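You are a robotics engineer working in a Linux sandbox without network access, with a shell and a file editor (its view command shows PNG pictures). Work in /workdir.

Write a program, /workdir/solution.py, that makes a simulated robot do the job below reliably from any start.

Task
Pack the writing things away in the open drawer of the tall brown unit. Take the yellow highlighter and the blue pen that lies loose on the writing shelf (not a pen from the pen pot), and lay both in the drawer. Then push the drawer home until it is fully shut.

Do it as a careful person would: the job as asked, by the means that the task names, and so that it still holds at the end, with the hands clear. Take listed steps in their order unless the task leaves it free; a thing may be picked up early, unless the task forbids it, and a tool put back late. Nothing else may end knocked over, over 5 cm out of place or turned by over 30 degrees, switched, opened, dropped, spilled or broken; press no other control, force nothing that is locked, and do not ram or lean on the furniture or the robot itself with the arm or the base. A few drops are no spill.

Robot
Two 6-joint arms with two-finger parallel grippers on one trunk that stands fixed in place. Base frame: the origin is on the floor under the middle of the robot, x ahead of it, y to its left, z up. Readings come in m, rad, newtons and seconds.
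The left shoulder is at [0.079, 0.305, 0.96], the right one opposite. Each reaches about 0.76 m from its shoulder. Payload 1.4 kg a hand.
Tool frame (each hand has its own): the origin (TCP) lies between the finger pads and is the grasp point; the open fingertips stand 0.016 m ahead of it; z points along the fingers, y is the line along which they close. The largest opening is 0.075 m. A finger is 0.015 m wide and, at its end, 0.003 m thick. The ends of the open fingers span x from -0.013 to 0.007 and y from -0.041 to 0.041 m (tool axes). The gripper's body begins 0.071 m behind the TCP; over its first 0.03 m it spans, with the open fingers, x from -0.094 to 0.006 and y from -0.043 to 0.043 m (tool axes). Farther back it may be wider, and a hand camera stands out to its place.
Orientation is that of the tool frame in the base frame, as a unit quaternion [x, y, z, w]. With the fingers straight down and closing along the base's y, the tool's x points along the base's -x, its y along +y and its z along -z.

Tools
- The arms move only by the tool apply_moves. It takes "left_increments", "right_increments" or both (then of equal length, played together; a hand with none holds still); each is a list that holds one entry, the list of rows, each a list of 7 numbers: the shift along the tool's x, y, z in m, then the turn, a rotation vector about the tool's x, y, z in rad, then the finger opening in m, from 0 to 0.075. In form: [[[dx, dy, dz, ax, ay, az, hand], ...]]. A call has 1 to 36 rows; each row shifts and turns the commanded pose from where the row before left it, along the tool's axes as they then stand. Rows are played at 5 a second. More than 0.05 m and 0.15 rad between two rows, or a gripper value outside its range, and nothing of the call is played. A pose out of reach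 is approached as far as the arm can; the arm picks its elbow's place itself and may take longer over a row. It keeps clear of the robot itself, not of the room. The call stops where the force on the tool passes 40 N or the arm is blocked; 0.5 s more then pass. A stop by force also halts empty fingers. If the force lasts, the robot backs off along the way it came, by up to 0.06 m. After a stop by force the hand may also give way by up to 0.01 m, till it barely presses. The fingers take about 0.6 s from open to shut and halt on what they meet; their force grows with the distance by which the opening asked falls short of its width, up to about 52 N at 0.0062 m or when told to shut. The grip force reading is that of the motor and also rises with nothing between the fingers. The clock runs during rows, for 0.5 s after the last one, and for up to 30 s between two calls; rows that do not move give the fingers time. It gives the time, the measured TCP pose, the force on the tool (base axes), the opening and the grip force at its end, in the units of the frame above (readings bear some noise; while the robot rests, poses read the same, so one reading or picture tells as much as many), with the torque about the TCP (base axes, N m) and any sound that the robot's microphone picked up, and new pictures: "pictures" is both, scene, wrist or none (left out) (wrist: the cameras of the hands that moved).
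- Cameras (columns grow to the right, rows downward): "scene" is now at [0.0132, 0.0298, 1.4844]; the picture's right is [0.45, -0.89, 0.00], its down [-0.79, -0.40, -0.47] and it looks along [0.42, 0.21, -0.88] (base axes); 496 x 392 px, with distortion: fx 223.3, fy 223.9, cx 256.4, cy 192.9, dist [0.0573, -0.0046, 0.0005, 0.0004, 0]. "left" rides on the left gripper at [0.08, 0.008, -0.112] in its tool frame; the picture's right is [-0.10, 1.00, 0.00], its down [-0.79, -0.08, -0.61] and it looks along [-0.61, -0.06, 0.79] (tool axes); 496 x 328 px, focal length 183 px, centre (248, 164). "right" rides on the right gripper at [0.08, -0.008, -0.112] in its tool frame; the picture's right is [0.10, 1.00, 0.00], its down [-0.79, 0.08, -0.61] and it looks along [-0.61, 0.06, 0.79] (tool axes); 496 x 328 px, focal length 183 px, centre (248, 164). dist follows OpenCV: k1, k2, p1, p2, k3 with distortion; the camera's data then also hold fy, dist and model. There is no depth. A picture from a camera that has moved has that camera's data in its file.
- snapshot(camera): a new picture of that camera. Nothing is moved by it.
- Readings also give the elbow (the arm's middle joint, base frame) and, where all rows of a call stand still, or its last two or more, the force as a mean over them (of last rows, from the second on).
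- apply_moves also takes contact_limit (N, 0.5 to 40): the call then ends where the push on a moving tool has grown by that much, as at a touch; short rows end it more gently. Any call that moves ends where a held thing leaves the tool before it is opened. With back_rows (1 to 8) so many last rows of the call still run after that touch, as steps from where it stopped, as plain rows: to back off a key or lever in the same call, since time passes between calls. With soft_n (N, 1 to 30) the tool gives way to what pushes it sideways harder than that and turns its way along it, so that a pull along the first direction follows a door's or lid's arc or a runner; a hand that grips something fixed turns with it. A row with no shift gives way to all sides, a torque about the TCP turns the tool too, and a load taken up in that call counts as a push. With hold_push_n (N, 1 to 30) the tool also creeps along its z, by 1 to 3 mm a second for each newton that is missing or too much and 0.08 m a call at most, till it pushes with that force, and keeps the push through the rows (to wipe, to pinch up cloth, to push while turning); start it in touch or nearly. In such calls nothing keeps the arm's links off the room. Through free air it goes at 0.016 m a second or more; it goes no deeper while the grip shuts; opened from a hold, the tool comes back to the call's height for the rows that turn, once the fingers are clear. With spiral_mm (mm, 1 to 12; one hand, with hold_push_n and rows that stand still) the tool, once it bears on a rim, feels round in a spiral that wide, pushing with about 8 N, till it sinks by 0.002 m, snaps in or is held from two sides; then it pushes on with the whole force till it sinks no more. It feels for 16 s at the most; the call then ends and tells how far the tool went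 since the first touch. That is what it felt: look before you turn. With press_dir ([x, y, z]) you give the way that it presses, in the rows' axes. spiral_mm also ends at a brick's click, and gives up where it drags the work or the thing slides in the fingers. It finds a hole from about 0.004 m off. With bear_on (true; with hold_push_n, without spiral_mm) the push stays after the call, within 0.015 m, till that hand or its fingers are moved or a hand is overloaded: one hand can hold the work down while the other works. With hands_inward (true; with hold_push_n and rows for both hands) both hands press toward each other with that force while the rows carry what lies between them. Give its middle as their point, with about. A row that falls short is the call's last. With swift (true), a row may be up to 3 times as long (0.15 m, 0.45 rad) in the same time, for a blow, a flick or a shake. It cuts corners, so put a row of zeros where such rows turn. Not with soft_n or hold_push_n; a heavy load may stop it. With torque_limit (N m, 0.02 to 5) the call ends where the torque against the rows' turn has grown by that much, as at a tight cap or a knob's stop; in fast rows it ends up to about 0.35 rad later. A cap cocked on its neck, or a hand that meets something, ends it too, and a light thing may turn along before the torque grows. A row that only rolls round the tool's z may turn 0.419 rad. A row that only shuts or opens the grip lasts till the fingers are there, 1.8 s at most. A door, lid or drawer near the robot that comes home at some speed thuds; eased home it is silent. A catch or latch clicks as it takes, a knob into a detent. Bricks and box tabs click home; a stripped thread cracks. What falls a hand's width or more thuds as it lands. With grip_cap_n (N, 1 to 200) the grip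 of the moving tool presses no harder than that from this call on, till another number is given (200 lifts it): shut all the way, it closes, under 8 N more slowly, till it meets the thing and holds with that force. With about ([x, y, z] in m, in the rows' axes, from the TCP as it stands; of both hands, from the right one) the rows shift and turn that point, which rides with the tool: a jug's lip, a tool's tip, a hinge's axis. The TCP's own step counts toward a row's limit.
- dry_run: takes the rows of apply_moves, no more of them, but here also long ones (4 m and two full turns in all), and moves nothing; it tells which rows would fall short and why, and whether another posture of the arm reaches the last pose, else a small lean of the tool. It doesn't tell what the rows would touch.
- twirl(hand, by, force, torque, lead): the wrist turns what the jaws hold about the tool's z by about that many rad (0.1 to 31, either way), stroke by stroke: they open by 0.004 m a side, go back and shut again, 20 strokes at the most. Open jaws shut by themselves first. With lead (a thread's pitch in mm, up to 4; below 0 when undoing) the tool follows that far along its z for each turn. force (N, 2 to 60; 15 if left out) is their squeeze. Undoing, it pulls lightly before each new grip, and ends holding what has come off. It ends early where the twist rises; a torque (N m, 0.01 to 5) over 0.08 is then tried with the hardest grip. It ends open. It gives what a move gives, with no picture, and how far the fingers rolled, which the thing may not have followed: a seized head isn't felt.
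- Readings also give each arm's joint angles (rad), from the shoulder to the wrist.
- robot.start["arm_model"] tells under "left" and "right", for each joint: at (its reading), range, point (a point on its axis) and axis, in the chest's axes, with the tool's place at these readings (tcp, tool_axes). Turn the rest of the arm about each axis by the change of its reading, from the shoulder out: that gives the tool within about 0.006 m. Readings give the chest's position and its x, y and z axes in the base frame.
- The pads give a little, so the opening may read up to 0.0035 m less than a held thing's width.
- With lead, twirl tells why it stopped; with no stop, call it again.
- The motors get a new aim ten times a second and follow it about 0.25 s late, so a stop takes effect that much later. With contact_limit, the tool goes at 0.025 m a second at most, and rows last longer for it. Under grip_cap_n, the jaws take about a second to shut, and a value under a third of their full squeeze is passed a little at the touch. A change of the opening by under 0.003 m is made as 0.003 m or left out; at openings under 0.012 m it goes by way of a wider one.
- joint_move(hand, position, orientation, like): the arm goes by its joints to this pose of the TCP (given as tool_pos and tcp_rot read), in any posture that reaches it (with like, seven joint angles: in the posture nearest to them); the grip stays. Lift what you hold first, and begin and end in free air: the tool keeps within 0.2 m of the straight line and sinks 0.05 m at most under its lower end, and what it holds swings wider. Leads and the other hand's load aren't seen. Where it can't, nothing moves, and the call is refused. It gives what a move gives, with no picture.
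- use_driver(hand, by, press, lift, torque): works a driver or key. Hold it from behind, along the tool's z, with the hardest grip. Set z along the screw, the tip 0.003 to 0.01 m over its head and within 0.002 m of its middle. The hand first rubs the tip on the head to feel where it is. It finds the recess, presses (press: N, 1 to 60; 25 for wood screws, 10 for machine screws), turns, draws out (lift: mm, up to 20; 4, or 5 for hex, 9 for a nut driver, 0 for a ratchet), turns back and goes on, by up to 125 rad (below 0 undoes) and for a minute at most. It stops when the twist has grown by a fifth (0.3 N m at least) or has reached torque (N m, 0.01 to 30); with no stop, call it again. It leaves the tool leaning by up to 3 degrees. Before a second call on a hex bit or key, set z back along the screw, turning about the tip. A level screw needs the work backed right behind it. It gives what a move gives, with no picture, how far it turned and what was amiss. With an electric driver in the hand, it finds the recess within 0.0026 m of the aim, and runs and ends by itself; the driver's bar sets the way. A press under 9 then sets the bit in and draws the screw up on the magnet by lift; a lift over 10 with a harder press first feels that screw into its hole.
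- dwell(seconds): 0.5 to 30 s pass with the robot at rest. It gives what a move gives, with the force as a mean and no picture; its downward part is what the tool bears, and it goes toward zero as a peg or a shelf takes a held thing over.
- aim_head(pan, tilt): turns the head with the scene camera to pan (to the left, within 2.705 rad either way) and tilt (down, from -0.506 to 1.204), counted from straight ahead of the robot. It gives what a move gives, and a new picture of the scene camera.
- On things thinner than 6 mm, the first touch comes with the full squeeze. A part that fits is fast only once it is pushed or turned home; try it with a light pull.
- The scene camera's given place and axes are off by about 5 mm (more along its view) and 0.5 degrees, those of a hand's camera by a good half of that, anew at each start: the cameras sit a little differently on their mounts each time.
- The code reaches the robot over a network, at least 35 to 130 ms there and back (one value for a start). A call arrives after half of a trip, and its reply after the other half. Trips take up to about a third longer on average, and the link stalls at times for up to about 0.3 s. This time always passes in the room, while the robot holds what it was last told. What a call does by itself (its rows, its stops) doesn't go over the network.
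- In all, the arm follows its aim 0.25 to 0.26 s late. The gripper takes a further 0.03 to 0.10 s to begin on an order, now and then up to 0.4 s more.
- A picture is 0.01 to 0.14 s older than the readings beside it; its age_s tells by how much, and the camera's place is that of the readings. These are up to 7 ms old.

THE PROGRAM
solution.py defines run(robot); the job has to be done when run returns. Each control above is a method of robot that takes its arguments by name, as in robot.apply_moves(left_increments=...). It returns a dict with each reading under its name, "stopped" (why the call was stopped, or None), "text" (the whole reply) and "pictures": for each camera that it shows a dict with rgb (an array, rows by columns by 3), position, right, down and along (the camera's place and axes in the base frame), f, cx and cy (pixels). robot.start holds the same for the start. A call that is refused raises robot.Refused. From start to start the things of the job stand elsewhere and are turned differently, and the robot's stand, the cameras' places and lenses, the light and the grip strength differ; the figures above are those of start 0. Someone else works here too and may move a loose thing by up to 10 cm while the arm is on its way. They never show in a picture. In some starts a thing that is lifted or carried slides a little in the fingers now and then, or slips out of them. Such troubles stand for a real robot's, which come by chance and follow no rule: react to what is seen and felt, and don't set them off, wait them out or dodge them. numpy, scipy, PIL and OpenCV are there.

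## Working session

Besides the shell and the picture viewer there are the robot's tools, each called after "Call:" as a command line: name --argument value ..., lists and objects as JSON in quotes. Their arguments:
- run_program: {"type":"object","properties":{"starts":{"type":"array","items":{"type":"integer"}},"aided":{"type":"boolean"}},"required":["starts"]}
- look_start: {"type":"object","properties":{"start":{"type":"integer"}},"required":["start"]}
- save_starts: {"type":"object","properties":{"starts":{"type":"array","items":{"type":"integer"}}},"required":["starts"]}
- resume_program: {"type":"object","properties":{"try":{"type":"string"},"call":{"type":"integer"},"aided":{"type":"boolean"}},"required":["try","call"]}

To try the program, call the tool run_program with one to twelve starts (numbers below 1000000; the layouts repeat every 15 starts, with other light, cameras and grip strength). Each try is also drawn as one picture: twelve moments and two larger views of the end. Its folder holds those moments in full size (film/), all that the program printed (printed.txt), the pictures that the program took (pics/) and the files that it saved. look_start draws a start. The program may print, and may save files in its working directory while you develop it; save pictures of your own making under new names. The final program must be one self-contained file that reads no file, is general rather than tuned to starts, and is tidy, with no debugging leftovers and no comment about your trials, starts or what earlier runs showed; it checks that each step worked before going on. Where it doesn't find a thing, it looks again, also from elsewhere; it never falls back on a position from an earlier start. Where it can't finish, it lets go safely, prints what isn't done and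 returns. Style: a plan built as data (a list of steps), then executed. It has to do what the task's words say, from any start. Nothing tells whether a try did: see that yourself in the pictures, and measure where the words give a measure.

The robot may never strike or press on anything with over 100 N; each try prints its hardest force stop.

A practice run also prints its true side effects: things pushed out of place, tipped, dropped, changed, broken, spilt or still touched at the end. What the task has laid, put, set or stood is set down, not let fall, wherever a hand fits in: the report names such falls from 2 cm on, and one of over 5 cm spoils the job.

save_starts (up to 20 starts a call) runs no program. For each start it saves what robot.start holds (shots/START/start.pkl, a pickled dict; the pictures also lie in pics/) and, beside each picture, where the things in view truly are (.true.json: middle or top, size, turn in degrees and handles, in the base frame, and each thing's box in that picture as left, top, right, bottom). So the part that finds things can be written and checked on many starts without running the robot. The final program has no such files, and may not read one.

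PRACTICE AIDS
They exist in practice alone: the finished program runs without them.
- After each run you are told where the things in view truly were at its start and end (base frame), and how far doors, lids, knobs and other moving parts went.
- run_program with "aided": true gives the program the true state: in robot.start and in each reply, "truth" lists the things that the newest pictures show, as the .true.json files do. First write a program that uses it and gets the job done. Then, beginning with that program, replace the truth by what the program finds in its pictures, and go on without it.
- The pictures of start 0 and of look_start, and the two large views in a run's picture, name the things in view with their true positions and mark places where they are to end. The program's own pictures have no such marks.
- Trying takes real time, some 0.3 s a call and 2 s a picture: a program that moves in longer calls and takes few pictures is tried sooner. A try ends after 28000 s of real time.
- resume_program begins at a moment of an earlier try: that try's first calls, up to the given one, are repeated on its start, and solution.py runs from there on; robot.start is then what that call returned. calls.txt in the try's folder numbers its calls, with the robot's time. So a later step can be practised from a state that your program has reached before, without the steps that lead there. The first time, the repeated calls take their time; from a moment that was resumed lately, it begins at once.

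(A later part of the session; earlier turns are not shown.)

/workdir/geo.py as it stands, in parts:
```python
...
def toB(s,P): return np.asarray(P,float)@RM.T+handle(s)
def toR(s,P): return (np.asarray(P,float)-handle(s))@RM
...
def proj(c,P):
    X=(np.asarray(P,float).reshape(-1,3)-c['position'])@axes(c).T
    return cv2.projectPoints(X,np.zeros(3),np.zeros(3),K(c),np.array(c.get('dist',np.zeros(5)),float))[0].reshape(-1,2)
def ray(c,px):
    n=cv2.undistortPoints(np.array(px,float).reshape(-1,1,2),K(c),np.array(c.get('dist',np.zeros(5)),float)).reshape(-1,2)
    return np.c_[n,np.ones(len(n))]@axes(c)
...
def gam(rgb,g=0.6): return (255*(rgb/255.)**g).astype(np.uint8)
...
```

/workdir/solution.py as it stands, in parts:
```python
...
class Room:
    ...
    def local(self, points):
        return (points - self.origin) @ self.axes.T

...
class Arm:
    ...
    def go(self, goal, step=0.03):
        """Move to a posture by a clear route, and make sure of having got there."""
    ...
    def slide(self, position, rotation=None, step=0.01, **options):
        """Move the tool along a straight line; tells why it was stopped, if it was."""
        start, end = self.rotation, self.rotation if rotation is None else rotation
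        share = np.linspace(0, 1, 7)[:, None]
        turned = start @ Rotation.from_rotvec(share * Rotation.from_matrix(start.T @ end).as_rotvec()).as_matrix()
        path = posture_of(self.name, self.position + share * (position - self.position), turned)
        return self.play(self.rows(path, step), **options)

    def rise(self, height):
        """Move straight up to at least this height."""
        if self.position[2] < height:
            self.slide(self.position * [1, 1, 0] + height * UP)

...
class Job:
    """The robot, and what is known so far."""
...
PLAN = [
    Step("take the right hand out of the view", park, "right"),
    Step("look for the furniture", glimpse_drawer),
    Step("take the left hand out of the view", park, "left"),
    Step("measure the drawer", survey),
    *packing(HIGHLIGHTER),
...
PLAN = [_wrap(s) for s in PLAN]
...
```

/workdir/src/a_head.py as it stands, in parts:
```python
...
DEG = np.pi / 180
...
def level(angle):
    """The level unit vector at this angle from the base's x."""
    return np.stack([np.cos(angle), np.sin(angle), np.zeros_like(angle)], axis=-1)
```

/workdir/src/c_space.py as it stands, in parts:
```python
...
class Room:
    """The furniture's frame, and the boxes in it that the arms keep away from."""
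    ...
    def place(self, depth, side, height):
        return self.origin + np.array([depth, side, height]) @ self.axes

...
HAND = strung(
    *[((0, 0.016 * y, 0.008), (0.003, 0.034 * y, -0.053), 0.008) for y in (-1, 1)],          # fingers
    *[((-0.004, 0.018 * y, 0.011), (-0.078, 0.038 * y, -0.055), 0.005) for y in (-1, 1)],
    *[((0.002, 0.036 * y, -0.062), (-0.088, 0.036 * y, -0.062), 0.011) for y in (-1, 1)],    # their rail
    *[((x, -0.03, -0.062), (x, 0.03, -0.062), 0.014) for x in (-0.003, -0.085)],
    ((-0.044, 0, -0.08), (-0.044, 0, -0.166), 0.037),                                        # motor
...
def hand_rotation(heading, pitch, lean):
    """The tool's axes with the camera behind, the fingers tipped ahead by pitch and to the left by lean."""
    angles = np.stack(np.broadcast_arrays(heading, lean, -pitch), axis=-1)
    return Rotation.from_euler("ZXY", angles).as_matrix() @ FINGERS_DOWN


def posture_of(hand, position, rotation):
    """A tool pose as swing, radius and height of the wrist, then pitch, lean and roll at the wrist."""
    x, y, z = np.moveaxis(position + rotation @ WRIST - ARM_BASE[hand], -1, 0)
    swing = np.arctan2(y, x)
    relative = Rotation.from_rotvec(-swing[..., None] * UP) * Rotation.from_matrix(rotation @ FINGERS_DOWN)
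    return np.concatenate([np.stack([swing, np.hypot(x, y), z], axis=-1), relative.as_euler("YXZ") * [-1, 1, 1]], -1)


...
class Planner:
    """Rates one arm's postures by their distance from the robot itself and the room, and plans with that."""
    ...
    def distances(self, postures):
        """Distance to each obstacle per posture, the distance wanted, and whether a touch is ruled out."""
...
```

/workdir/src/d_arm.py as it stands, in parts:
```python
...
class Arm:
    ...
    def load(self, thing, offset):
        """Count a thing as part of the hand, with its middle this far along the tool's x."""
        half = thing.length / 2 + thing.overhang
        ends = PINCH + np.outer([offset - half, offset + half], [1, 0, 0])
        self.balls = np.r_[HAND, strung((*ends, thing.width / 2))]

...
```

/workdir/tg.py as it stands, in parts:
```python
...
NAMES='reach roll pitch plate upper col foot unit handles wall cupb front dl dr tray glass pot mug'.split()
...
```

```bash
cd /workdir && python3 lv.py 012_start27 'over the high|pick|carry' 30; python3 - <<'E'
import pickle,numpy as np
L=pickle.load(open('runs/012_start27/log.pkl','rb'))
for n,k,r in L:
    if n=='apply_moves' and r['stopped'] and 'left the tool' in r['stopped']: print(r['text'][:900]); print(np.round(k['left_increments'][0][:8],3))
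E
for s in 19 16 22 29 23; do echo S$s; python3 lv.py 012_start$s 'pick|carry|lay' 100 | grep -v '^==' | cut -c1-135 | grep -E 'see|fail|w 0.0(0|1)' | cut -c1-125; done
```

```text
== bring the hand over the highlighter
11 l t18 rows 16 [0.149 0.365 0.89 ] head 43 lean -0 pitch 11 w 0.0384 F [-7.0, -2.3, -1.2]   
   see highlighter [0.158 0.358 0.738] ang 49 L 0.119 W 0.017 c 0.49 true [0.138 0.368 0.751] 45.0
14 l t21 rows 6 [0.153 0.36  0.827] head 49 lean 0 pitch 10 w 0.0384 F [-3.0, -0.5, 0.4]   
   see highlighter [0.159 0.363 0.738] ang 50 L 0.122 W 0.017 c 0.50 true [0.138 0.368 0.751] 45.0
17 l t23 rows 4 [0.155 0.361 0.787] head 50 lean -0 pitch 10 w 0.0384 F [-7.2, -3.3, 0.9]   
   see highlighter [0.162 0.367 0.738] ang 50 L 0.126 W 0.018 c 0.51 true [0.138 0.368 0.751] 45.0
== pick up the highlighter
20 l t26 rows 3 [0.158 0.365 0.781] head 50 lean -0 pitch 10 w 0.0384 F [-0.6, -0.7, 1.6]   
21 l t28 rows 18 [0.156 0.365 0.763] head 50 lean 0 pitch 10 w 0.0384 F [-1.8, -1.7, 0.2] 7 stopped in row 11 (left hand): touch; the  
22 l t31 rows 12 [0.155 0.366 0.763] head 50 lean 0 pitch 10 w 0.0384 F [-3.0, -0.9, 0.8] 14 stopped in row 12 (left hand): touch; the  
   see highlighter [0.151 0.368 0.754] ang 50 L 0.113 W 0.015 c 0.45 true [0.138 0.368 0.751] 45.0
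24 l t32 rows 1 [0.157 0.366 0.764] head 50 lean 0 pitch 10 w 0.0384 F [-0.1, 0.5, -0.5]   
25 l t34 rows 4 [0.158 0.365 0.764] head 50 lean -0 pitch 10 w 0.0158 F [0.9, 0.2, 0.8]   
26 l t35 rows 3 [0.154 0.366 0.779] head 50 lean 0 pitch 9 w 0.0158 F [-0.1, 0.0, -4.6]   
== carry the highlighter to the drawer
28 l t42 rows 23 [0.01  0.385 0.811] head 32 lean 6 pitch 4 w 0.0000 F [0.0, 0.1, 0.4]  stopped in row 6 (left hand): the held thing left the tool; the commanded pose is now the  thud, thud
   ('fail', 'carry the highlighter to the drawer', 'the left arm did not arrive (stopped in row 6 (left hand): the held thing left the tool; the commanded pose is now the measured one)')
clock: 41.8
left_tool_pos: [0.3924, 0.4024, 0.8113]
left_tcp_rot: [-0.275, 0.959, 0.059, 0.019]
left_ft_force: [0.0, 0.1, 0.4]
left_torque: [-0.03, -0.01, 0.02]
left_grip_width: 0.0
left_finger_force: 37.2
left_joint angles: [-0.278, 0.576, 0.0, 1.77, 0.759, 1.688, 0.278]
left_elbow: [0.2171, 0.3451, 1.1819]
right_tool_pos: [0.2413, -0.4191, 0.9981]
right_tcp_rot: [0.259, 0.966, -0.001, -0.001]
right_ft_force: [0.0, 0.6, 1.0]
right_torque: [-0.01, 0.01, -0.02]
right_grip_width: 0.0325
right_finger_force: 0.0
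right_joint angles: [-0.569, -0.04, 0.0, 1.794, 1.389, 1.574, -0.045]
right_elbow: [0.068, -0.3049, 1.2239]
left joints allow a turn about the tool's z of: [2.443, -1.745]
chest position: [-0.0002, -0.0001, 0.96]
chest axes: [[1.0, 0.0, 0.0], [0.0, 1.0, 0.0], [0.0, 0.0, 1.0]]
head pan, tilt: [0.401, 0.949]
heard: thud, thud
stopped in row 6 (left hand): the held thing left the tool; 
[[ 0.028  0.004 -0.009 -0.014  0.016  0.058  0.   ]
 [ 0.028  0.004 -0.009 -0.014  0.016  0.059  0.   ]
 [ 0.028  0.004 -0.009 -0.014  0.016  0.06   0.   ]
 [ 0.028  0.004 -0.008 -0.014  0.016  0.061  0.   ]
 [ 0.028 -0.001 -0.008 -0.008  0.015  0.081  0.   ]
 [ 0.028 -0.003 -0.008 -0.006  0.015  0.09   0.   ]
 [ 0.028 -0.003 -0.008 -0.006  0.015  0.092  0.   ]
 [ 0.028 -0.003 -0.007 -0.007  0.015  0.094  0.   ]]
S19
   see highlighter [0.148 0.374 0.752] ang 42 L 0.117 W 0.015 c 0.44 true [0.137 0.368 0.751] 44.0
25 l t33 rows 4 [0.154 0.373 0.761] head 42 lean 0 pitch 10 w 0.0159 F [1.7, 1.1, 0.1]   
26 l t34 rows 3 [0.149 0.376 0.786] head 42 lean 1 pitch 9 w 0.0159 F [0.3, 0.2, -2.8]   
28 l t44 rows 28 [-0.084  0.075  0.891] head -48 lean 13 pitch 11 w 0.0159 F [3.1, -1.1, 0.8]   
   see highlighter [-0.081  0.079  0.883] ang 134 L 0.121 W 0.015 c 0.48 true [-0.073  0.095  0.877] -45.0
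31 l t49 rows 13 [-0.069  0.078  0.789] head -46 lean 14 pitch 10 w 0.0159 F [-2.6, 2.1, 1.2]   
32 l t53 rows 16 [-0.069  0.077  0.758] head -46 lean 15 pitch 10 w 0.0159 F [-1.4, -0.3, 7.3] 18  
   see pen [0.064 0.591 0.733] ang 142 L 0.078 W 0.009 c 0.38 true [0.067 0.561 0.725] -37.0
64 l t106 rows 4 [0.068 0.596 0.741] head 141 lean 6 pitch 15 w 0.0107 F [-0.8, -0.7, 0.5]   
65 l t108 rows 5 [0.066 0.595 0.787] head 141 lean 6 pitch 15 w 0.0107 F [3.5, 1.4, -3.1]   
67 l t120 rows 36 [-0.108  0.069  0.89 ] head -46 lean -2 pitch 15 w 0.0107 F [-3.4, 2.7, -0.4]   
   see pen [-0.108  0.075  0.882] ang 133 L 0.075 W 0.008 c 0.39 true [-0.1    0.096  0.87 ] 135.0
70 l t124 rows 11 [-0.103  0.074  0.784] head -47 lean -1 pitch 15 w 0.0107 F [-3.3, 2.2, 1.1]   
71 l t127 rows 14 [-0.103  0.068  0.759] head -47 lean -1 pitch 15 w 0.0107 F [-2.9, 3.1, 7.2] 18  
72 l t129 rows 6 [-0.103  0.068  0.758] head -47 lean -1 pitch 16 w 0.0107 F [0.4, -0.5, 14.0] 20  
S16
   see highlighter [0.149 0.371 0.754] ang 42 L 0.115 W 0.015 c 0.44 true [0.138 0.368 0.751] 45.0
25 l t33 rows 4 [0.154 0.369 0.763] head 42 lean 0 pitch 10 w 0.0158 F [0.5, 1.0, -0.2]   
26 l t34 rows 3 [0.15  0.371 0.784] head 42 lean 1 pitch 9 w 0.0158 F [-0.2, 0.8, -2.1]   
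28 l t43 rows 23 [-0.083  0.07   0.891] head -46 lean 13 pitch 11 w 0.0158 F [-6.0, 5.2, -2.1]   
   see highlighter [-0.084  0.075  0.883] ang 132 L 0.117 W 0.015 c 0.45 true [-0.07   0.091  0.876] -46.0
31 l t48 rows 12 [-0.061  0.073  0.788] head -45 lean 15 pitch 10 w 0.0158 F [-5.5, 2.8, 1.1]   
32 l t52 rows 16 [-0.061  0.067  0.758] head -45 lean 15 pitch 10 w 0.0158 F [-0.7, -0.2, 5.4] 18  
33 l t54 rows 6 [-0.061  0.067  0.757] head -45 lean 16 pitch 11 w 0.0158 F [3.1, -3.6, 11.4] 20  
   see pen [0.05  0.561 0.733] ang 324 L 0.080 W 0.009 c 0.46 true [0.04  0.564 0.725] 147.0
57 l t99 rows 4 [0.054 0.577 0.741] head 144 lean -4 pitch 5 w 0.0087 F [0.1, -0.1, 0.3]   
58 l t100 rows 5 [0.05  0.575 0.787] head 144 lean -3 pitch 5 w 0.0087 F [0.9, 1.2, -2.9]   
60 l t111 rows 31 [-0.104  0.072  0.876] head -44 lean 1 pitch 9 w 0.0087 F [-9.8, 6.5, -4.1]   
   see pen [-0.107  0.094  0.867] ang 135 L 0.066 W 0.008 c 0.49 true [0.04  0.564 0.725] 147.0
63 l t116 rows 11 [-0.097  0.049  0.789] head -45 lean 1 pitch 7 w 0.0087 F [-11.4, 7.4, 0.5]   
64 l t119 rows 16 [-0.097  0.045  0.757] head -45 lean 1 pitch 8 w 0.0087 F [-4.3, 2.7, 4.5] 18  
S22
   see highlighter [0.142 0.365 0.75 ] ang 46 L 0.112 W 0.015 c 0.44 true [0.138 0.368 0.751] 45.0
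25 l t32 rows 4 [0.142 0.365 0.758] head 45 lean 0 pitch 10 w 0.0146 F [-1.1, -0.4, 0.5]   
26 l t33 rows 4 [0.139 0.367 0.786] head 46 lean 1 pitch 9 w 0.0146 F [1.7, 1.1, -3.9]   
28 l t43 rows 28 [-0.09   0.061  0.889] head -47 lean 13 pitch 11 w 0.0146 F [-4.6, 4.2, -1.0]   
   see highlighter [-0.091  0.061  0.881] ang 132 L 0.112 W 0.015 c 0.40 true [-0.092  0.066  0.881] -47.0
31 l t48 rows 12 [-0.071  0.058  0.789] head -45 lean 14 pitch 10 w 0.0146 F [-1.6, 0.3, 1.6]   
32 l t52 rows 16 [-0.07   0.058  0.753] head -45 lean 14 pitch 10 w 0.0146 F [-3.3, 0.9, 5.8] 18  
   see pen [0.039 0.59  0.728] ang 132 L 0.083 W 0.009 c 0.50 true [0.045 0.573 0.725] -47.0
55 l t88 rows 4 [0.034 0.588 0.737] head -48 lean 3 pitch 5 w 0.0113 F [0.6, 0.0, 0.4]   
56 l t90 rows 6 [0.031 0.587 0.789] head -48 lean 2 pitch 5 w 0.0113 F [0.6, -1.3, -2.5]   
58 l t98 rows 21 [-0.109  0.052  0.886] head -45 lean 0 pitch 5 w 0.0111 F [-2.5, 1.7, -0.5]   
   see pen [-0.11   0.054  0.878] ang 134 L 0.082 W 0.008 c 0.43 true [-0.114  0.03   0.872] -47.0
61 l t102 rows 10 [-0.107  0.05   0.788] head -46 lean 1 pitch 5 w 0.0111 F [0.0, -0.1, 1.1]   
62 l t106 rows 15 [-0.107  0.05   0.755] head -46 lean 1 pitch 5 w 0.0111 F [2.0, -1.1, 7.0] 18  
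S29
   see highlighter [0.144 0.373 0.751] ang 220 L 0.113 W 0.016 c 0.46 true [0.139 0.367 0.751] 45.0
25 l t36 rows 4 [0.146 0.371 0.76 ] head 40 lean 0 pitch 10 w 0.0157 F [3.3, 1.5, -0.1]   
26 l t37 rows 4 [0.142 0.373 0.785] head 40 lean 0 pitch 9 w 0.0157 F [-0.1, 0.2, -2.3]   
28 l t46 rows 22 [-0.083  0.067  0.894] head -45 lean 13 pitch 11 w 0.0157 F [-0.9, 0.4, -0.4]   
   see highlighter [-0.079  0.07   0.886] ang 136 L 0.116 W 0.015 c 0.42 true [-0.085  0.078  0.883] -39.0
31 l t52 rows 13 [-0.066  0.073  0.789] head -46 lean 15 pitch 9 w 0.0157 F [-2.9, 1.8, 1.6]   
32 l t56 rows 16 [-0.066  0.07   0.755] head -45 lean 15 pitch 10 w 0.0157 F [0.7, -0.8, 5.4] 18  
   see pen [0.032 0.535 0.73 ] ang 112 L 0.078 W 0.010 c 0.35 true [0.035 0.552 0.725] 116.0
55 l t94 rows 4 [0.039 0.543 0.738] head -68 lean 7 pitch 5 w 0.0084 F [-0.1, -1.2, -0.6]   
56 l t95 rows 6 [0.035 0.543 0.787] head -68 lean 6 pitch 5 w 0.0084 F [0.8, -1.3, -1.9]   
58 l t104 rows 18 [-0.104  0.082  0.88 ] head -45 lean 1 pitch 7 w 0.0084 F [-7.1, 5.7, -0.7]   
   see pen [-0.1    0.071  0.872] ang 136 L 0.077 W 0.008 c 0.36 true [0.035 0.552 0.725] 116.0
61 l t108 rows 10 [-0.105  0.068  0.787] head -45 lean 0 pitch 5 w 0.0084 F [-4.0, 2.7, 1.1]   
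62 l t111 rows 15 [-0.103  0.066  0.756] head -45 lean 1 pitch 5 w 0.0084 F [-2.3, 0.5, 5.3] 18  
S23
   see highlighter [0.149 0.37  0.753] ang 48 L 0.115 W 0.016 c 0.45 true [0.138 0.368 0.751] 45.0
25 l t31 rows 4 [0.151 0.369 0.762] head 48 lean 0 pitch 9 w 0.0154 F [1.2, 0.5, 0.0]   
26 l t32 rows 3 [0.147 0.37  0.788] head 48 lean 1 pitch 9 w 0.0154 F [0.6, -1.1, -3.5]   
28 l t43 rows 27 [-0.087  0.073  0.888] head -46 lean 13 pitch 11 w 0.0154 F [2.5, -1.8, 1.2]   
   see highlighter [-0.086  0.075  0.88 ] ang 134 L 0.118 W 0.015 c 0.47 true [-0.078  0.081  0.879] -49.0
31 l t48 rows 12 [-0.071  0.073  0.789] head -45 lean 14 pitch 10 w 0.0154 F [-0.1, 0.1, 1.4]   
32 l t52 rows 16 [-0.071  0.071  0.753] head -45 lean 14 pitch 10 w 0.0154 F [-3.8, 2.6, 6.2] 18  
   see pen [0.044 0.57  0.732] ang 144 L 0.082 W 0.009 c 0.48 true [0.034 0.581 0.725] 141.0
56 l t89 rows 4 [0.043 0.581 0.74 ] head 144 lean -3 pitch 10 w 0.0087 F [0.1, 1.7, 0.5]   
57 l t91 rows 5 [0.039 0.581 0.79 ] head 144 lean -2 pitch 9 w 0.0087 F [3.4, 1.8, -2.9]   
59 l t102 rows 34 [-0.109  0.054  0.884] head -44 lean 0 pitch 11 w 0.0087 F [-4.3, 3.7, -1.2]   
   see pen [-0.11   0.067  0.876] ang 136 L 0.082 W 0.008 c 0.50 true [-0.104  0.045  0.871] -47.0
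62 l t106 rows 10 [-0.105  0.052  0.788] head -46 lean 1 pitch 10 w 0.0087 F [3.4, -3.7, 0.4]   
63 l t110 rows 16 [-0.104  0.051  0.754] head -45 lean 0 pitch 10 w 0.0087 F [-1.2, 0.0, 4.8] 18  
```

View /workdir/runs/012_start27/film.png

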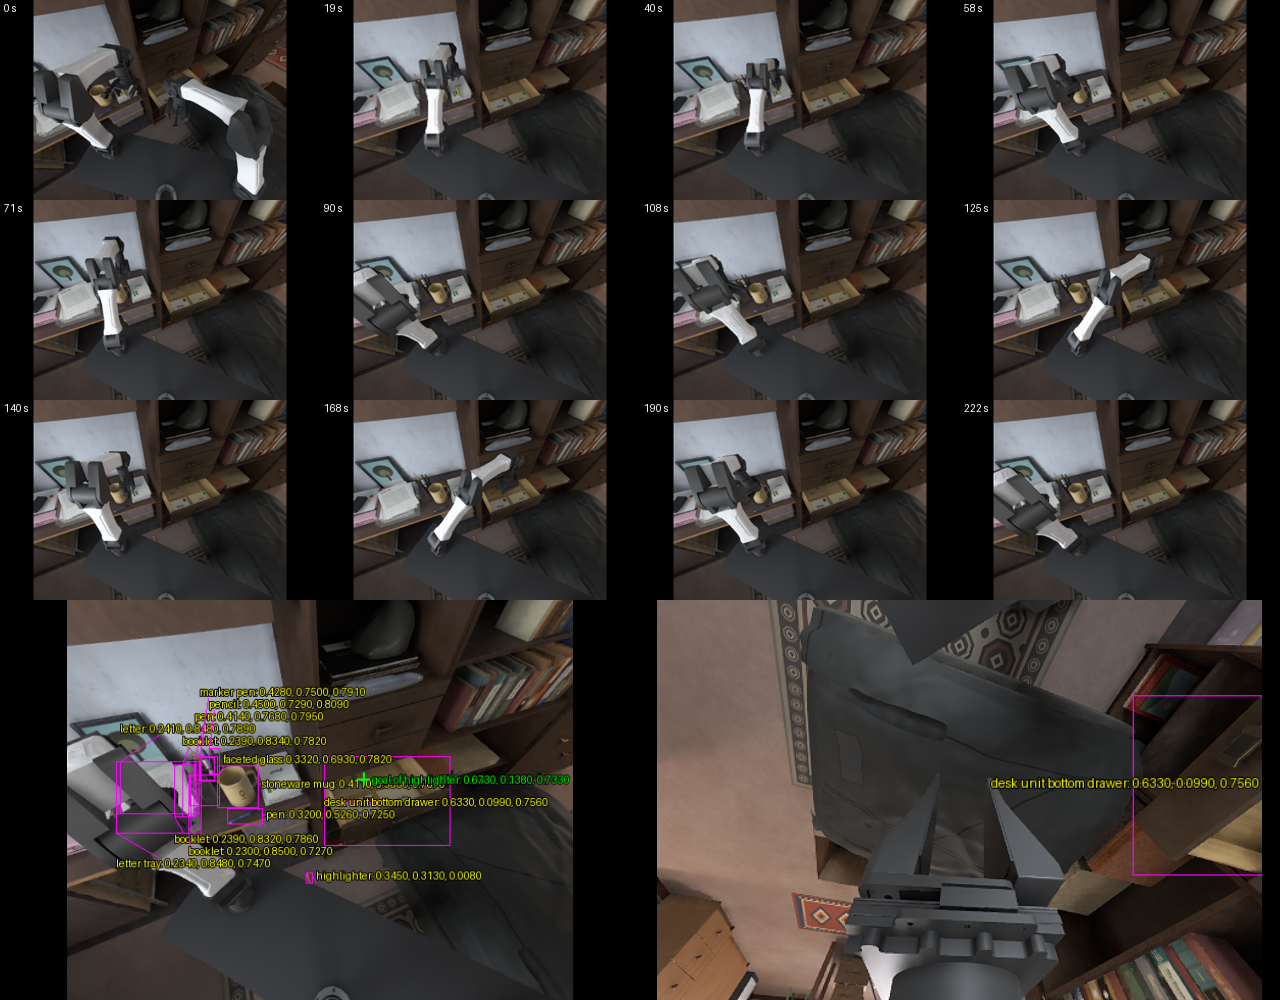

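```bash
cd /workdir && python3 lv.py 012_start19 'push|right hand away|measure' 30 | cut -c1-170; python3 lv.py 012_start16 'push' 30 | cut -c1-170; python3 lv.py 012_start23 'measure' 30; python3 lv.py 012_start19 'find the pen|over the pen' 40 | cut -c1-140; cat > tq.py <<'E'
from tg import *
for u,v in [(0.178,-0.279),(0.178,-0.328),(0.178,-0.378),(0.228,-0.279),(0.328,-0.279),(0.328,-0.378),(0.378,-0.378)]:
    R=Room(level(45*DEG)*(u+0.224)+level(135*DEG)*v,45*DEG,0.186); pl=Planner('right',R,HAND)
    for side in (0.085,-0.085):
      for d,pitches in((-0.256,(30,45,60)),(-0.019,(70,))):
        o=''
        for p in pitches:
            g=pl.distances(posture_of('right',R.place(d,side,0.775)[None],hand_rotation(R.angle,p*DEG,0)[None]))[0][0]
            o+=f' p{p} '+' '.join(f'{n}:{x*1000:.0f}' for n,x in zip(NAMES,g) if x<0.022)
        print(u,v,side,d,o)
E
python3 tq.py
```

```text
== measure the drawer
   room [0.002 0.013 0.   ] 44.0 gap 0.186 mug [0.159 0.519 0.72 ]
== push the drawer home
82 r t148 rows 18 [-0.251  0.1    0.776] head 44 lean -1 pitch 58 w 0.0000 F [0.6, 0.7, 2.4]   
83 r t155 rows 28 [-0.125  0.102  0.767] head 44 lean 0 pitch 68 w 0.0000 F [-3.0, -4.3, 4.4] 25  
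84 r t162 rows 36 [-0.016  0.101  0.784] head 45 lean -0 pitch 71 w 0.0000 F [-4.2, -4.0, 2.2] 22  thud
85 r t164 rows 16 [-0.018  0.101  0.776] head 45 lean 0 pitch 68 w 0.0000 F [1.7, -0.3, 0.1] 22 stopped in row 6 (right hand): touch; the  
86 r t166 rows 16 [-0.017  0.1    0.77 ] head 44 lean 0 pitch 66 w 0.0000 F [0.6, 0.1, -0.1] 25 stopped in row 7 (right hand): touch; the  
87 r t168 rows 9 [-0.097  0.104  0.766] head 44 lean 0 pitch 66 w 0.0000 F [2.4, 2.5, -2.8]   
== take the right hand away
88 r t169 rows 2 [-0.095  0.103  0.788] head 44 lean 0 pitch 67 w 0.0000 F [3.1, 3.3, -6.4]   
90 r t178 rows 29 [-0.529 -0.09   1.002] head -29 lean -0 pitch 0 w 0.0000 F [-1.7, 0.8, -0.9]   
== push the drawer home
74 r t137 rows 17 [-0.251  0.089  0.777] head 45 lean -0 pitch 64 w 0.0000 F [1.5, 0.0, 0.9]   
75 r t144 rows 28 [-0.12   0.093  0.769] head 46 lean -0 pitch 69 w 0.0000 F [-3.5, -4.4, 3.1] 25  
76 r t151 rows 36 [-0.018  0.096  0.778] head 46 lean -0 pitch 69 w 0.0000 F [-12.0, -11.9, 8.7] 22  thud
77 r t153 rows 15 [-0.019  0.095  0.768] head 46 lean 0 pitch 66 w 0.0000 F [0.7, 0.5, 0.0] 22 stopped in row 4 (right hand): touch; the  
78 r t154 rows 18 [-0.017  0.095  0.765] head 46 lean 0 pitch 64 w 0.0000 F [2.8, 2.4, -0.5] 25 stopped in row 7 (right hand): touch; the  
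79 r t157 rows 9 [-0.099  0.096  0.757] head 46 lean 0 pitch 64 w 0.0000 F [2.3, 1.9, -2.8]   
== measure the drawer
   room [0.001 0.01  0.   ] 45.5 gap 0.188 mug [0.141 0.525 0.72 ]
== find the pen
39 l t69 rows 27 [0.033 0.676 0.955] head 50 lean -1 pitch 0 w 0.0318 F [1.4, 0.0, -0.4]   
   see pen [0.041 0.516 0.738] ang 142 L 0.049 W 0.013 c 0.13 true [0.035 0.509 0.725] -37.0
== bring the hand over the pen
42 l t75 rows 14 [0.044 0.513 0.887] head -37 lean -0 pitch 10 w 0.0318 F [1.6, 1.7, 0.2]   
   see pen [0.047 0.537 0.738] ang 141 L 0.080 W 0.008 c 0.45 true [0.035 0.509 0.725] -37.0
45 l t77 rows 6 [0.049 0.518 0.826] head -39 lean 3 pitch 6 w 0.0318 F [-0.7, 0.9, 1.4]   
   see pen [0.043 0.538 0.738] ang 141 L 0.079 W 0.008 c 0.44 true [0.035 0.509 0.725] -37.0
48 l t80 rows 7 [0.042 0.52  0.783] head -40 lean 3 pitch -1 w 0.0318 F [-2.4, -1.6, 1.6]   
   see pen [0.072 0.579 0.738] ang 320 L 0.066 W 0.009 c 0.44 true [0.066 0.56  0.725] -37.0
51 l t89 rows 28 [0.072 0.594 0.882] head 139 lean 3 pitch 10 w 0.0318 F [0.7, -1.7, -1.4]   
   see pen [0.069 0.596 0.738] ang 322 L 0.079 W 0.010 c 0.51 true [0.067 0.561 0.725] -37.0
54 l t92 rows 5 [0.071 0.604 0.831] head 142 lean 2 pitch 15 w 0.0318 F [-1.5, 0.3, 1.3]   
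   see pen [0.067 0.593 0.738] ang 141 L 0.078 W 0.010 c 0.52 true [0.067 0.561 0.725] -37.0
57 l t95 rows 6 [0.065 0.6   0.785] head 141 lean 6 pitch 16 w 0.0318 F [0.7, 1.0, 1.7]   
   see pen [0.065 0.59  0.738] ang 321 L 0.076 W 0.010 c 0.43 true [0.067 0.561 0.725] -37.0
0.178 -0.279 0.085 -0.256  p30 plate:-35 front:16 p45 plate:-35 p60 pitch:20 plate:-27
0.178 -0.279 0.085 -0.019  p70 unit:2 handles:12 front:-15
0.178 -0.279 -0.085 -0.256  p30 front:16 p45  p60 
0.178 -0.279 -0.085 -0.019  p70 unit:2 handles:12 front:-15
0.178 -0.328 0.085 -0.256  p30 plate:-9 front:16 p45 plate:-18 p60 pitch:12 plate:1
0.178 -0.328 0.085 -0.019  p70 unit:2 handles:12 front:-15
0.178 -0.328 -0.085 -0.256  p30 front:16 p45  p60 
0.178 -0.328 -0.085 -0.019  p70 unit:2 handles:12 front:-15
0.178 -0.378 0.085 -0.256  p30 front:16 p45 plate:17 p60 pitch:15
0.178 -0.378 0.085 -0.019  p70 unit:2 handles:12 front:-15
0.178 -0.378 -0.085 -0.256  p30 front:16 p45  p60 
0.178 -0.378 -0.085 -0.019  p70 unit:2 handles:12 front:-15
0.228 -0.279 0.085 -0.256  p30 plate:-8 front:16 p45 plate:-17 p60 plate:1
0.228 -0.279 0.085 -0.019  p70 unit:2 handles:12 front:-15
0.228 -0.279 -0.085 -0.256  p30 front:16 p45  p60 
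0.228 -0.279 -0.085 -0.019  p70 unit:2 handles:12 front:-15
0.328 -0.279 0.085 -0.256  p30 front:16 p45  p60 
0.328 -0.279 0.085 -0.019  p70 unit:2 handles:12 front:-15
0.328 -0.279 -0.085 -0.256  p30 front:16 p45  p60 
0.328 -0.279 -0.085 -0.019  p70 unit:2 handles:12 front:-15
0.328 -0.378 0.085 -0.256  p30 front:16 p45  p60 
0.328 -0.378 0.085 -0.019  p70 unit:2 handles:12 front:-15
0.328 -0.378 -0.085 -0.256  p30 front:16 p45  p60 
0.328 -0.378 -0.085 -0.019  p70 reach:2 unit:2 handles:12 front:-15
0.378 -0.378 0.085 -0.256  p30 front:16 p45  p60 
0.378 -0.378 0.085 -0.019  p70 reach:-11 unit:2 handles:12 front:-15
0.378 -0.378 -0.085 -0.256  p30 front:16 p45  p60 
0.378 -0.378 -0.085 -0.019  p70 reach:-44 unit:2 handles:12 front:-15
```

View /workdir/runs/012_start19/film.png

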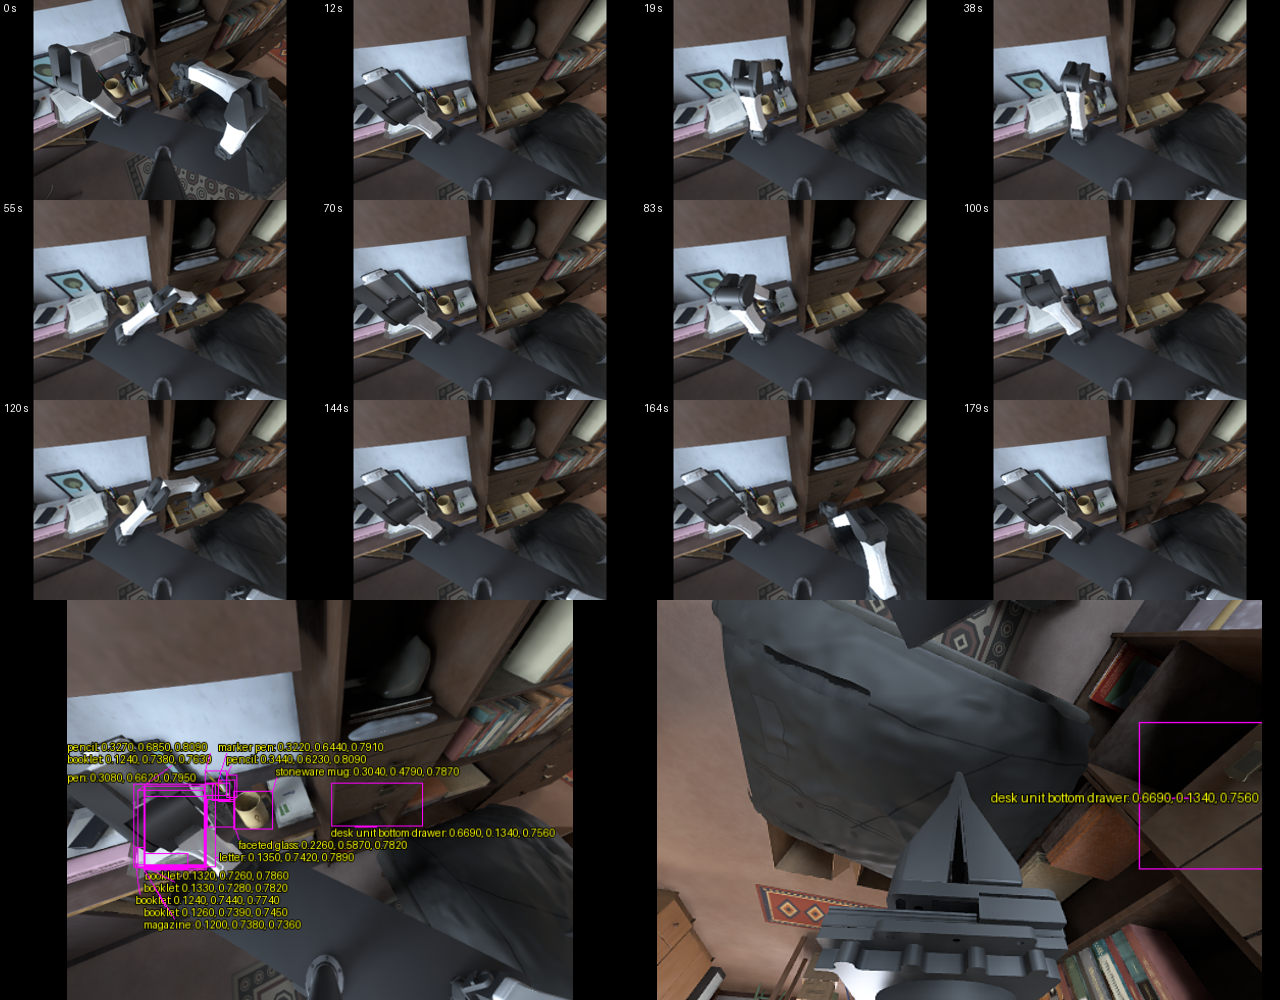

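```bash
cd /workdir && cat > tc.py <<'E'
import pickle,numpy as np,cv2
from geo import *
L=pickle.load(open('runs/012_start27/log.pkl','rb')); s=27
P=[(c,p) for n,k,r in L if r and n!='note' for c,p in (r.get('pictures') or {}).items()]
print([(i,c,np.round(toR(s,p['position'])-[.224,0,0],2).tolist()) for i,(c,p) in enumerate(P)][:24])
import sys
ims=[cv2.resize(gam(P[i][1]['rgb'],0.5)[...,::-1],(620,440)) for i in map(int,sys.argv[1:])]
cv2.imwrite('view/a.png',np.vstack([np.hstack(ims[:2]),np.hstack(ims[2:])]))
E
python3 tc.py 1 2 4 20
```

```text
[(0, 'scene', [-0.52, 0.37, 1.49]), (1, 'right', [-0.41, 0.25, 1.03]), (2, 'left', [-0.16, 0.43, 1.09]), (3, 'scene', [-0.52, 0.38, 1.49]), (4, 'scene', [-0.52, 0.38, 1.49]), (5, 'scene', [-0.52, 0.38, 1.49]), (6, 'left', [0.05, 0.38, 0.98]), (7, 'left', [0.06, 0.36, 0.92]), (8, 'left', [0.06, 0.36, 0.88]), (9, 'left', [0.06, 0.36, 0.86]), (10, 'scene', [-0.52, 0.38, 1.49]), (11, 'left', [-0.19, 0.68, 1.07]), (12, 'left', [-0.09, 0.43, 1.03]), (13, 'scene', [-0.52, 0.38, 1.49]), (14, 'left', [-0.0, 0.65, 1.02]), (15, 'scene', [-0.52, 0.38, 1.49]), (16, 'left', [-0.02, 0.54, 1.03]), (17, 'scene', [-0.52, 0.38, 1.49]), (18, 'left', [0.05, 0.43, 1.03]), (19, 'scene', [-0.52, 0.38, 1.49]), (20, 'left', [-0.1, 0.21, 1.02]), (21, 'scene', [-0.52, 0.38, 1.49]), (22, 'scene', [-0.52, 0.38, 1.49]), (23, 'left', [-0.19, 0.67, 1.07])]
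```

View /workdir/view/a.png

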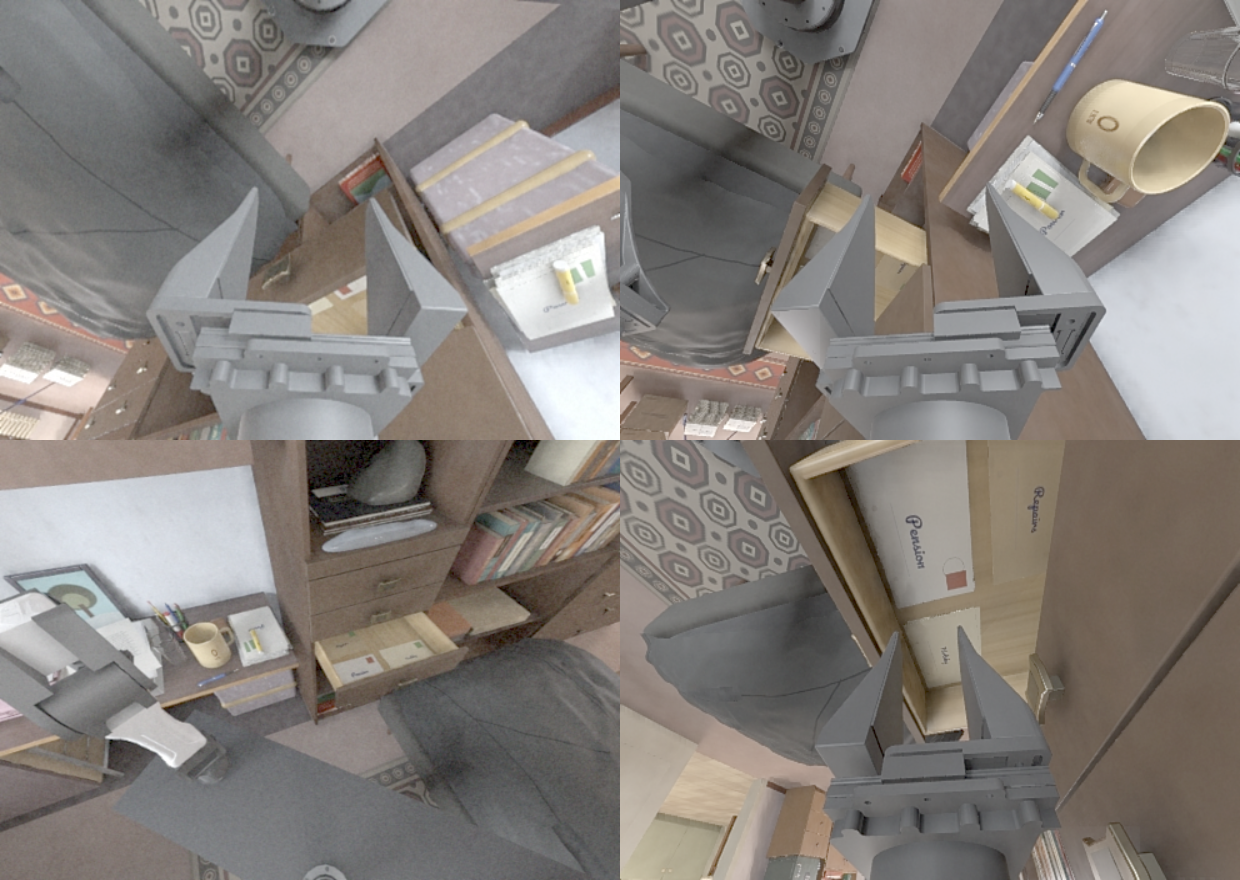

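```bash
cd /workdir && cat > tc2.py <<'E'
import pickle,numpy as np,cv2
from geo import *
L=pickle.load(open('runs/012_start27/log.pkl','rb')); s=27
P=[p for n,k,r in L if r and n!='note' for c,p in (r.get('pictures') or {}).items()]
def tri(obs):
    A=np.zeros((3,3)); b=np.zeros(3)
    for i,(x,y) in obs:
        h=P[i]['rgb'].shape[0]; d=ray(P[i],[(x%620)*496/620,(y%440)*h/440])[0]; d/=np.linalg.norm(d); M=np.eye(3)-np.outer(d,d); A+=M; b+=M@P[i]['position']
    X=np.linalg.solve(A,b); print(np.round(toR(s,X)-[.224,0,0],3),[np.round(proj(P[i],X)[0]*[620/496,440/P[i]['rgb'].shape[0]]) for i,_ in obs])
tri([(1,(165,232)),(2,(735,215)),(4,(530,715))])
tri([(1,(165,232)),(2,(735,215))])
tri([(1,(305,183)),(4,(382,697)),(20,(808,566))])
# carve: which voxels project inside the dark silhouette in all views
polys={1:[(0,0),(140,0),(305,183),(300,225),(200,340),(100,335),(0,270)],2:[(620,110),(830,160),(780,360),(700,370),(620,350)],4:[(382,697),(470,650),(560,640),(620,660),(620,880),(520,860),(420,790)],20:[(808,566),(690,600),(640,635),(660,680),(720,725),(820,765),(900,720)]}
D,S,Z=np.meshgrid(np.arange(-0.6,0,0.05),np.arange(-0.45,0.21,0.05),np.arange(0,1,0.01),indexing='ij')
X=toB(s,np.stack([D+.224,S,Z],-1).reshape(-1,3)); ok=np.ones(len(X),bool)
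for i,pl in polys.items():
    h=P[i]['rgb'].shape[0]; m=np.zeros((441,621),np.uint8); pl=np.array(pl); pl=pl-[620*(i in(2,20)),440*(i in(4,20))]; cv2.fillPoly(m,[pl],1)
    px=(proj(P[i],X)*[620/496,440/h]).astype(int); inn=(px[:,0]>=0)&(px[:,0]<620)&(px[:,1]>=0)&(px[:,1]<440)&((X-P[i]['position'])@P[i]['along']>0)
    ok[inn]&=m[px[inn,1],px[inn,0]]>0
np.set_printoptions(linewidth=200); print(np.round(S[0,:,0],2)); 
for d,row in zip(D[:,0,0],(ok.reshape(D.shape)*Z).max(2)): print('%.2f'%d,np.round(row,2))
E
python3 tc2.py
```

```text
[-0.38  -0.504  0.394] [array([146., 223.]), array([115., 231.]), array([508., 275.])]
[-0.345 -0.262  0.556] [array([171., 223.]), array([110., 223.])]
[-0.264  0.104  0.752] [array([293., 215.]), array([377., 266.]), array([181., 109.])]
[-0.45 -0.4  -0.35 -0.3  -0.25 -0.2  -0.15 -0.1  -0.05 -0.    0.05  0.1   0.15  0.2 ]
-0.60 [0.76 0.77 0.77 0.78 0.78 0.79 0.79 0.99 0.99 0.99 0.99 0.99 0.99 0.  ]
-0.55 [0.78 0.79 0.79 0.8  0.8  0.81 0.81 0.99 0.99 0.99 0.99 0.99 0.99 0.  ]
-0.50 [0.78 0.8  0.81 0.82 0.82 0.83 0.83 0.84 0.99 0.99 0.99 0.99 0.99 0.99]
-0.45 [0.73 0.75 0.77 0.79 0.81 0.83 0.85 0.85 0.86 0.99 0.99 0.99 0.99 0.  ]
-0.40 [0.73 0.76 0.78 0.8  0.82 0.84 0.86 0.87 0.88 0.88 0.99 0.96 0.98 0.  ]
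-0.35 [0.71 0.74 0.77 0.81 0.83 0.85 0.87 0.89 0.9  0.9  0.9  0.95 0.95 0.  ]
-0.30 [0.68 0.72 0.75 0.78 0.81 0.84 0.85 0.87 0.89 0.9  0.9  0.87 0.   0.  ]
-0.25 [0.   0.   0.   0.76 0.79 0.82 0.84 0.85 0.84 0.81 0.78 0.   0.   0.  ]
-0.20 [0. 0. 0. 0. 0. 0. 0. 0. 0. 0. 0. 0. 0. 0.]
-0.15 [0. 0. 0. 0. 0. 0. 0. 0. 0. 0. 0. 0. 0. 0.]
-0.10 [0. 0. 0. 0. 0. 0. 0. 0. 0. 0. 0. 0. 0. 0.]
-0.05 [0. 0. 0. 0. 0. 0. 0. 0. 0. 0. 0. 0. 0. 0.]
```

```bash
cd /workdir && cat src/[a-e]_*.py > solution.py && cat >> solution.py <<'E'
def run(robot):
    job = Job(robot)
    for st in PLAN[:4]: st.action(job, st.argument)
    arm, room = job.right, job.room
    arm.opening = 0
    for d, s in [(-0.28,-0.085),(-0.36,-0.1),(-0.40,-0.2),(-0.45,0.0)]:
        try:
            arm.go(posture_of('right', room.place(d, s, 0.9), hand_rotation(room.angle-45*DEG, 0, 0)))
            for lim in (12,16):
                st = arm.slide(room.place(d, s, 0.62), step=0.008, contact_limit=lim)
                print(d, s, room.local(arm.position).round(3), job.reading['right_ft_force'], (st or '')[:50])
            arm.rise(0.9)
        except Failed as e: print(d, s, e)
E
```

```text
(no output)
```

Call:
run_program --starts '[13]' --aided true

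```text
start 13: the program ran to its end; ended at 88 s after 26 calls; force stops 0; side effects: none; picture: runs/013_start13/film.png
truly, at the start (base frame, m): pen middle [0.238, 0.584, 0.725], turned -48.0 degrees; desk unit drawer1 top [0.602, 0.209, 0.733], turned -45.0 degrees; highlighter middle [0.424, 0.551, 0.751], turned 45.0 degrees; desk unit bottom drawer middle [0.563, 0.169, 0.756], slid to 0.2 (shut 0.0, open 0.3); envelope middle [0.439, 0.186, 0.735], turned -47.0 degrees; stoneware mug middle [0.34, 0.656, 0.787], turned -30.0 degrees; envelope middle [0.573, 0.05, 0.734], turned -44.0 degrees; envelope middle [0.575, 0.053, 0.733], turned -47.0 degrees; envelope middle [0.483, 0.582, 0.741], turned 136.0 degrees; envelope middle [0.484, 0.584, 0.742], turned 142.0 degrees; booklet middle [0.481, 0.585, 0.737], turned 136.0 degrees; booklet middle [0.474, 0.586, 0.729], turned 132.0 degrees; envelope middle [0.48, 0.575, 0.725], turned 139.0 degrees; envelope middle [0.538, 0.283, 0.733], turned -44.0 degrees; envelope middle [0.483, 0.584, 0.732], turned 142.0 degrees; booklet middle [0.477, 0.59, 0.722], turned 135.0 degrees
truly, at the end (base frame, m): pen middle [0.238, 0.584, 0.725], turned -48.0 degrees; desk unit drawer1 top [0.612, 0.219, 0.733], turned -45.0 degrees; highlighter middle [0.424, 0.551, 0.751], turned 45.0 degrees; desk unit bottom drawer middle [0.572, 0.179, 0.756], slid to 0.1862 (shut 0.0, open 0.3); stoneware mug middle [0.34, 0.656, 0.787], turned -30.0 degrees; faceted glass middle [0.262, 0.764, 0.782], turned 45.0 degrees; envelope middle [0.583, 0.059, 0.734], turned -44.0 degrees; envelope middle [0.585, 0.062, 0.733], turned -47.0 degrees; envelope middle [0.449, 0.196, 0.735], turned -47.0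 degrees; pencil middle [0.379, 0.8, 0.809], turned 106.0 degrees; booklet middle [0.168, 0.902, 0.786], turned -38.0 degrees; booklet middle [0.169, 0.904, 0.782], turned -38.0 degrees; marker pen middle [0.357, 0.821, 0.791], turned 152.0 degrees; pen middle [0.344, 0.839, 0.795], turned -17.0 degrees; letter middle [0.17, 0.919, 0.789], its own corners [[0.009, 0.835, 0.789], [0.196, 0.739, 0.789], [0.331, 1.004, 0.786], [0.144, 1.099, 0.785]], 100% lying open; booklet middle [0.16, 0.915, 0.763], turned -44.0 degrees
truly, parts that move: desk unit bottom drawer slides from 0 (shut) to 300 (open) mm: 200 at the start, 186.2 to 200 on the way, 186.2 at the end
-0.28 -0.085 [-0.282 -0.082  0.865] [-4.7, -3.4, -1.9] stopped in row 6 (right hand): the force on the to
-0.28 -0.085 [-0.261 -0.085  0.773] [6.1, 4.9, -0.8] stopped in row 18 (right hand): the force on the t
-0.36 -0.1 [-0.36  -0.099  0.649] [-0.6, 1.7, -0.3] stopped in row 34 (right hand): the force on the t
-0.36 -0.1 [-0.362 -0.098  0.648] [0.2, 0.0, 0.7] stopped in row 4 (right hand): the force on the to
-0.4 -0.2 [-0.4  -0.2   0.71] [-0.4, -0.3, 0.6] stopped in row 29 (right hand): the force on the t
-0.4 -0.2 [-0.402 -0.198  0.708] [-1.1, 0.3, 0.9] stopped in row 5 (right hand): the force on the to
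-0.45 0.0 [-0.446 -0.     0.623] [-2.0, -2.6, 4.6] 
-0.45 0.0 [-0.446 -0.001  0.621] [0.2, 0.7, 1.7]
```

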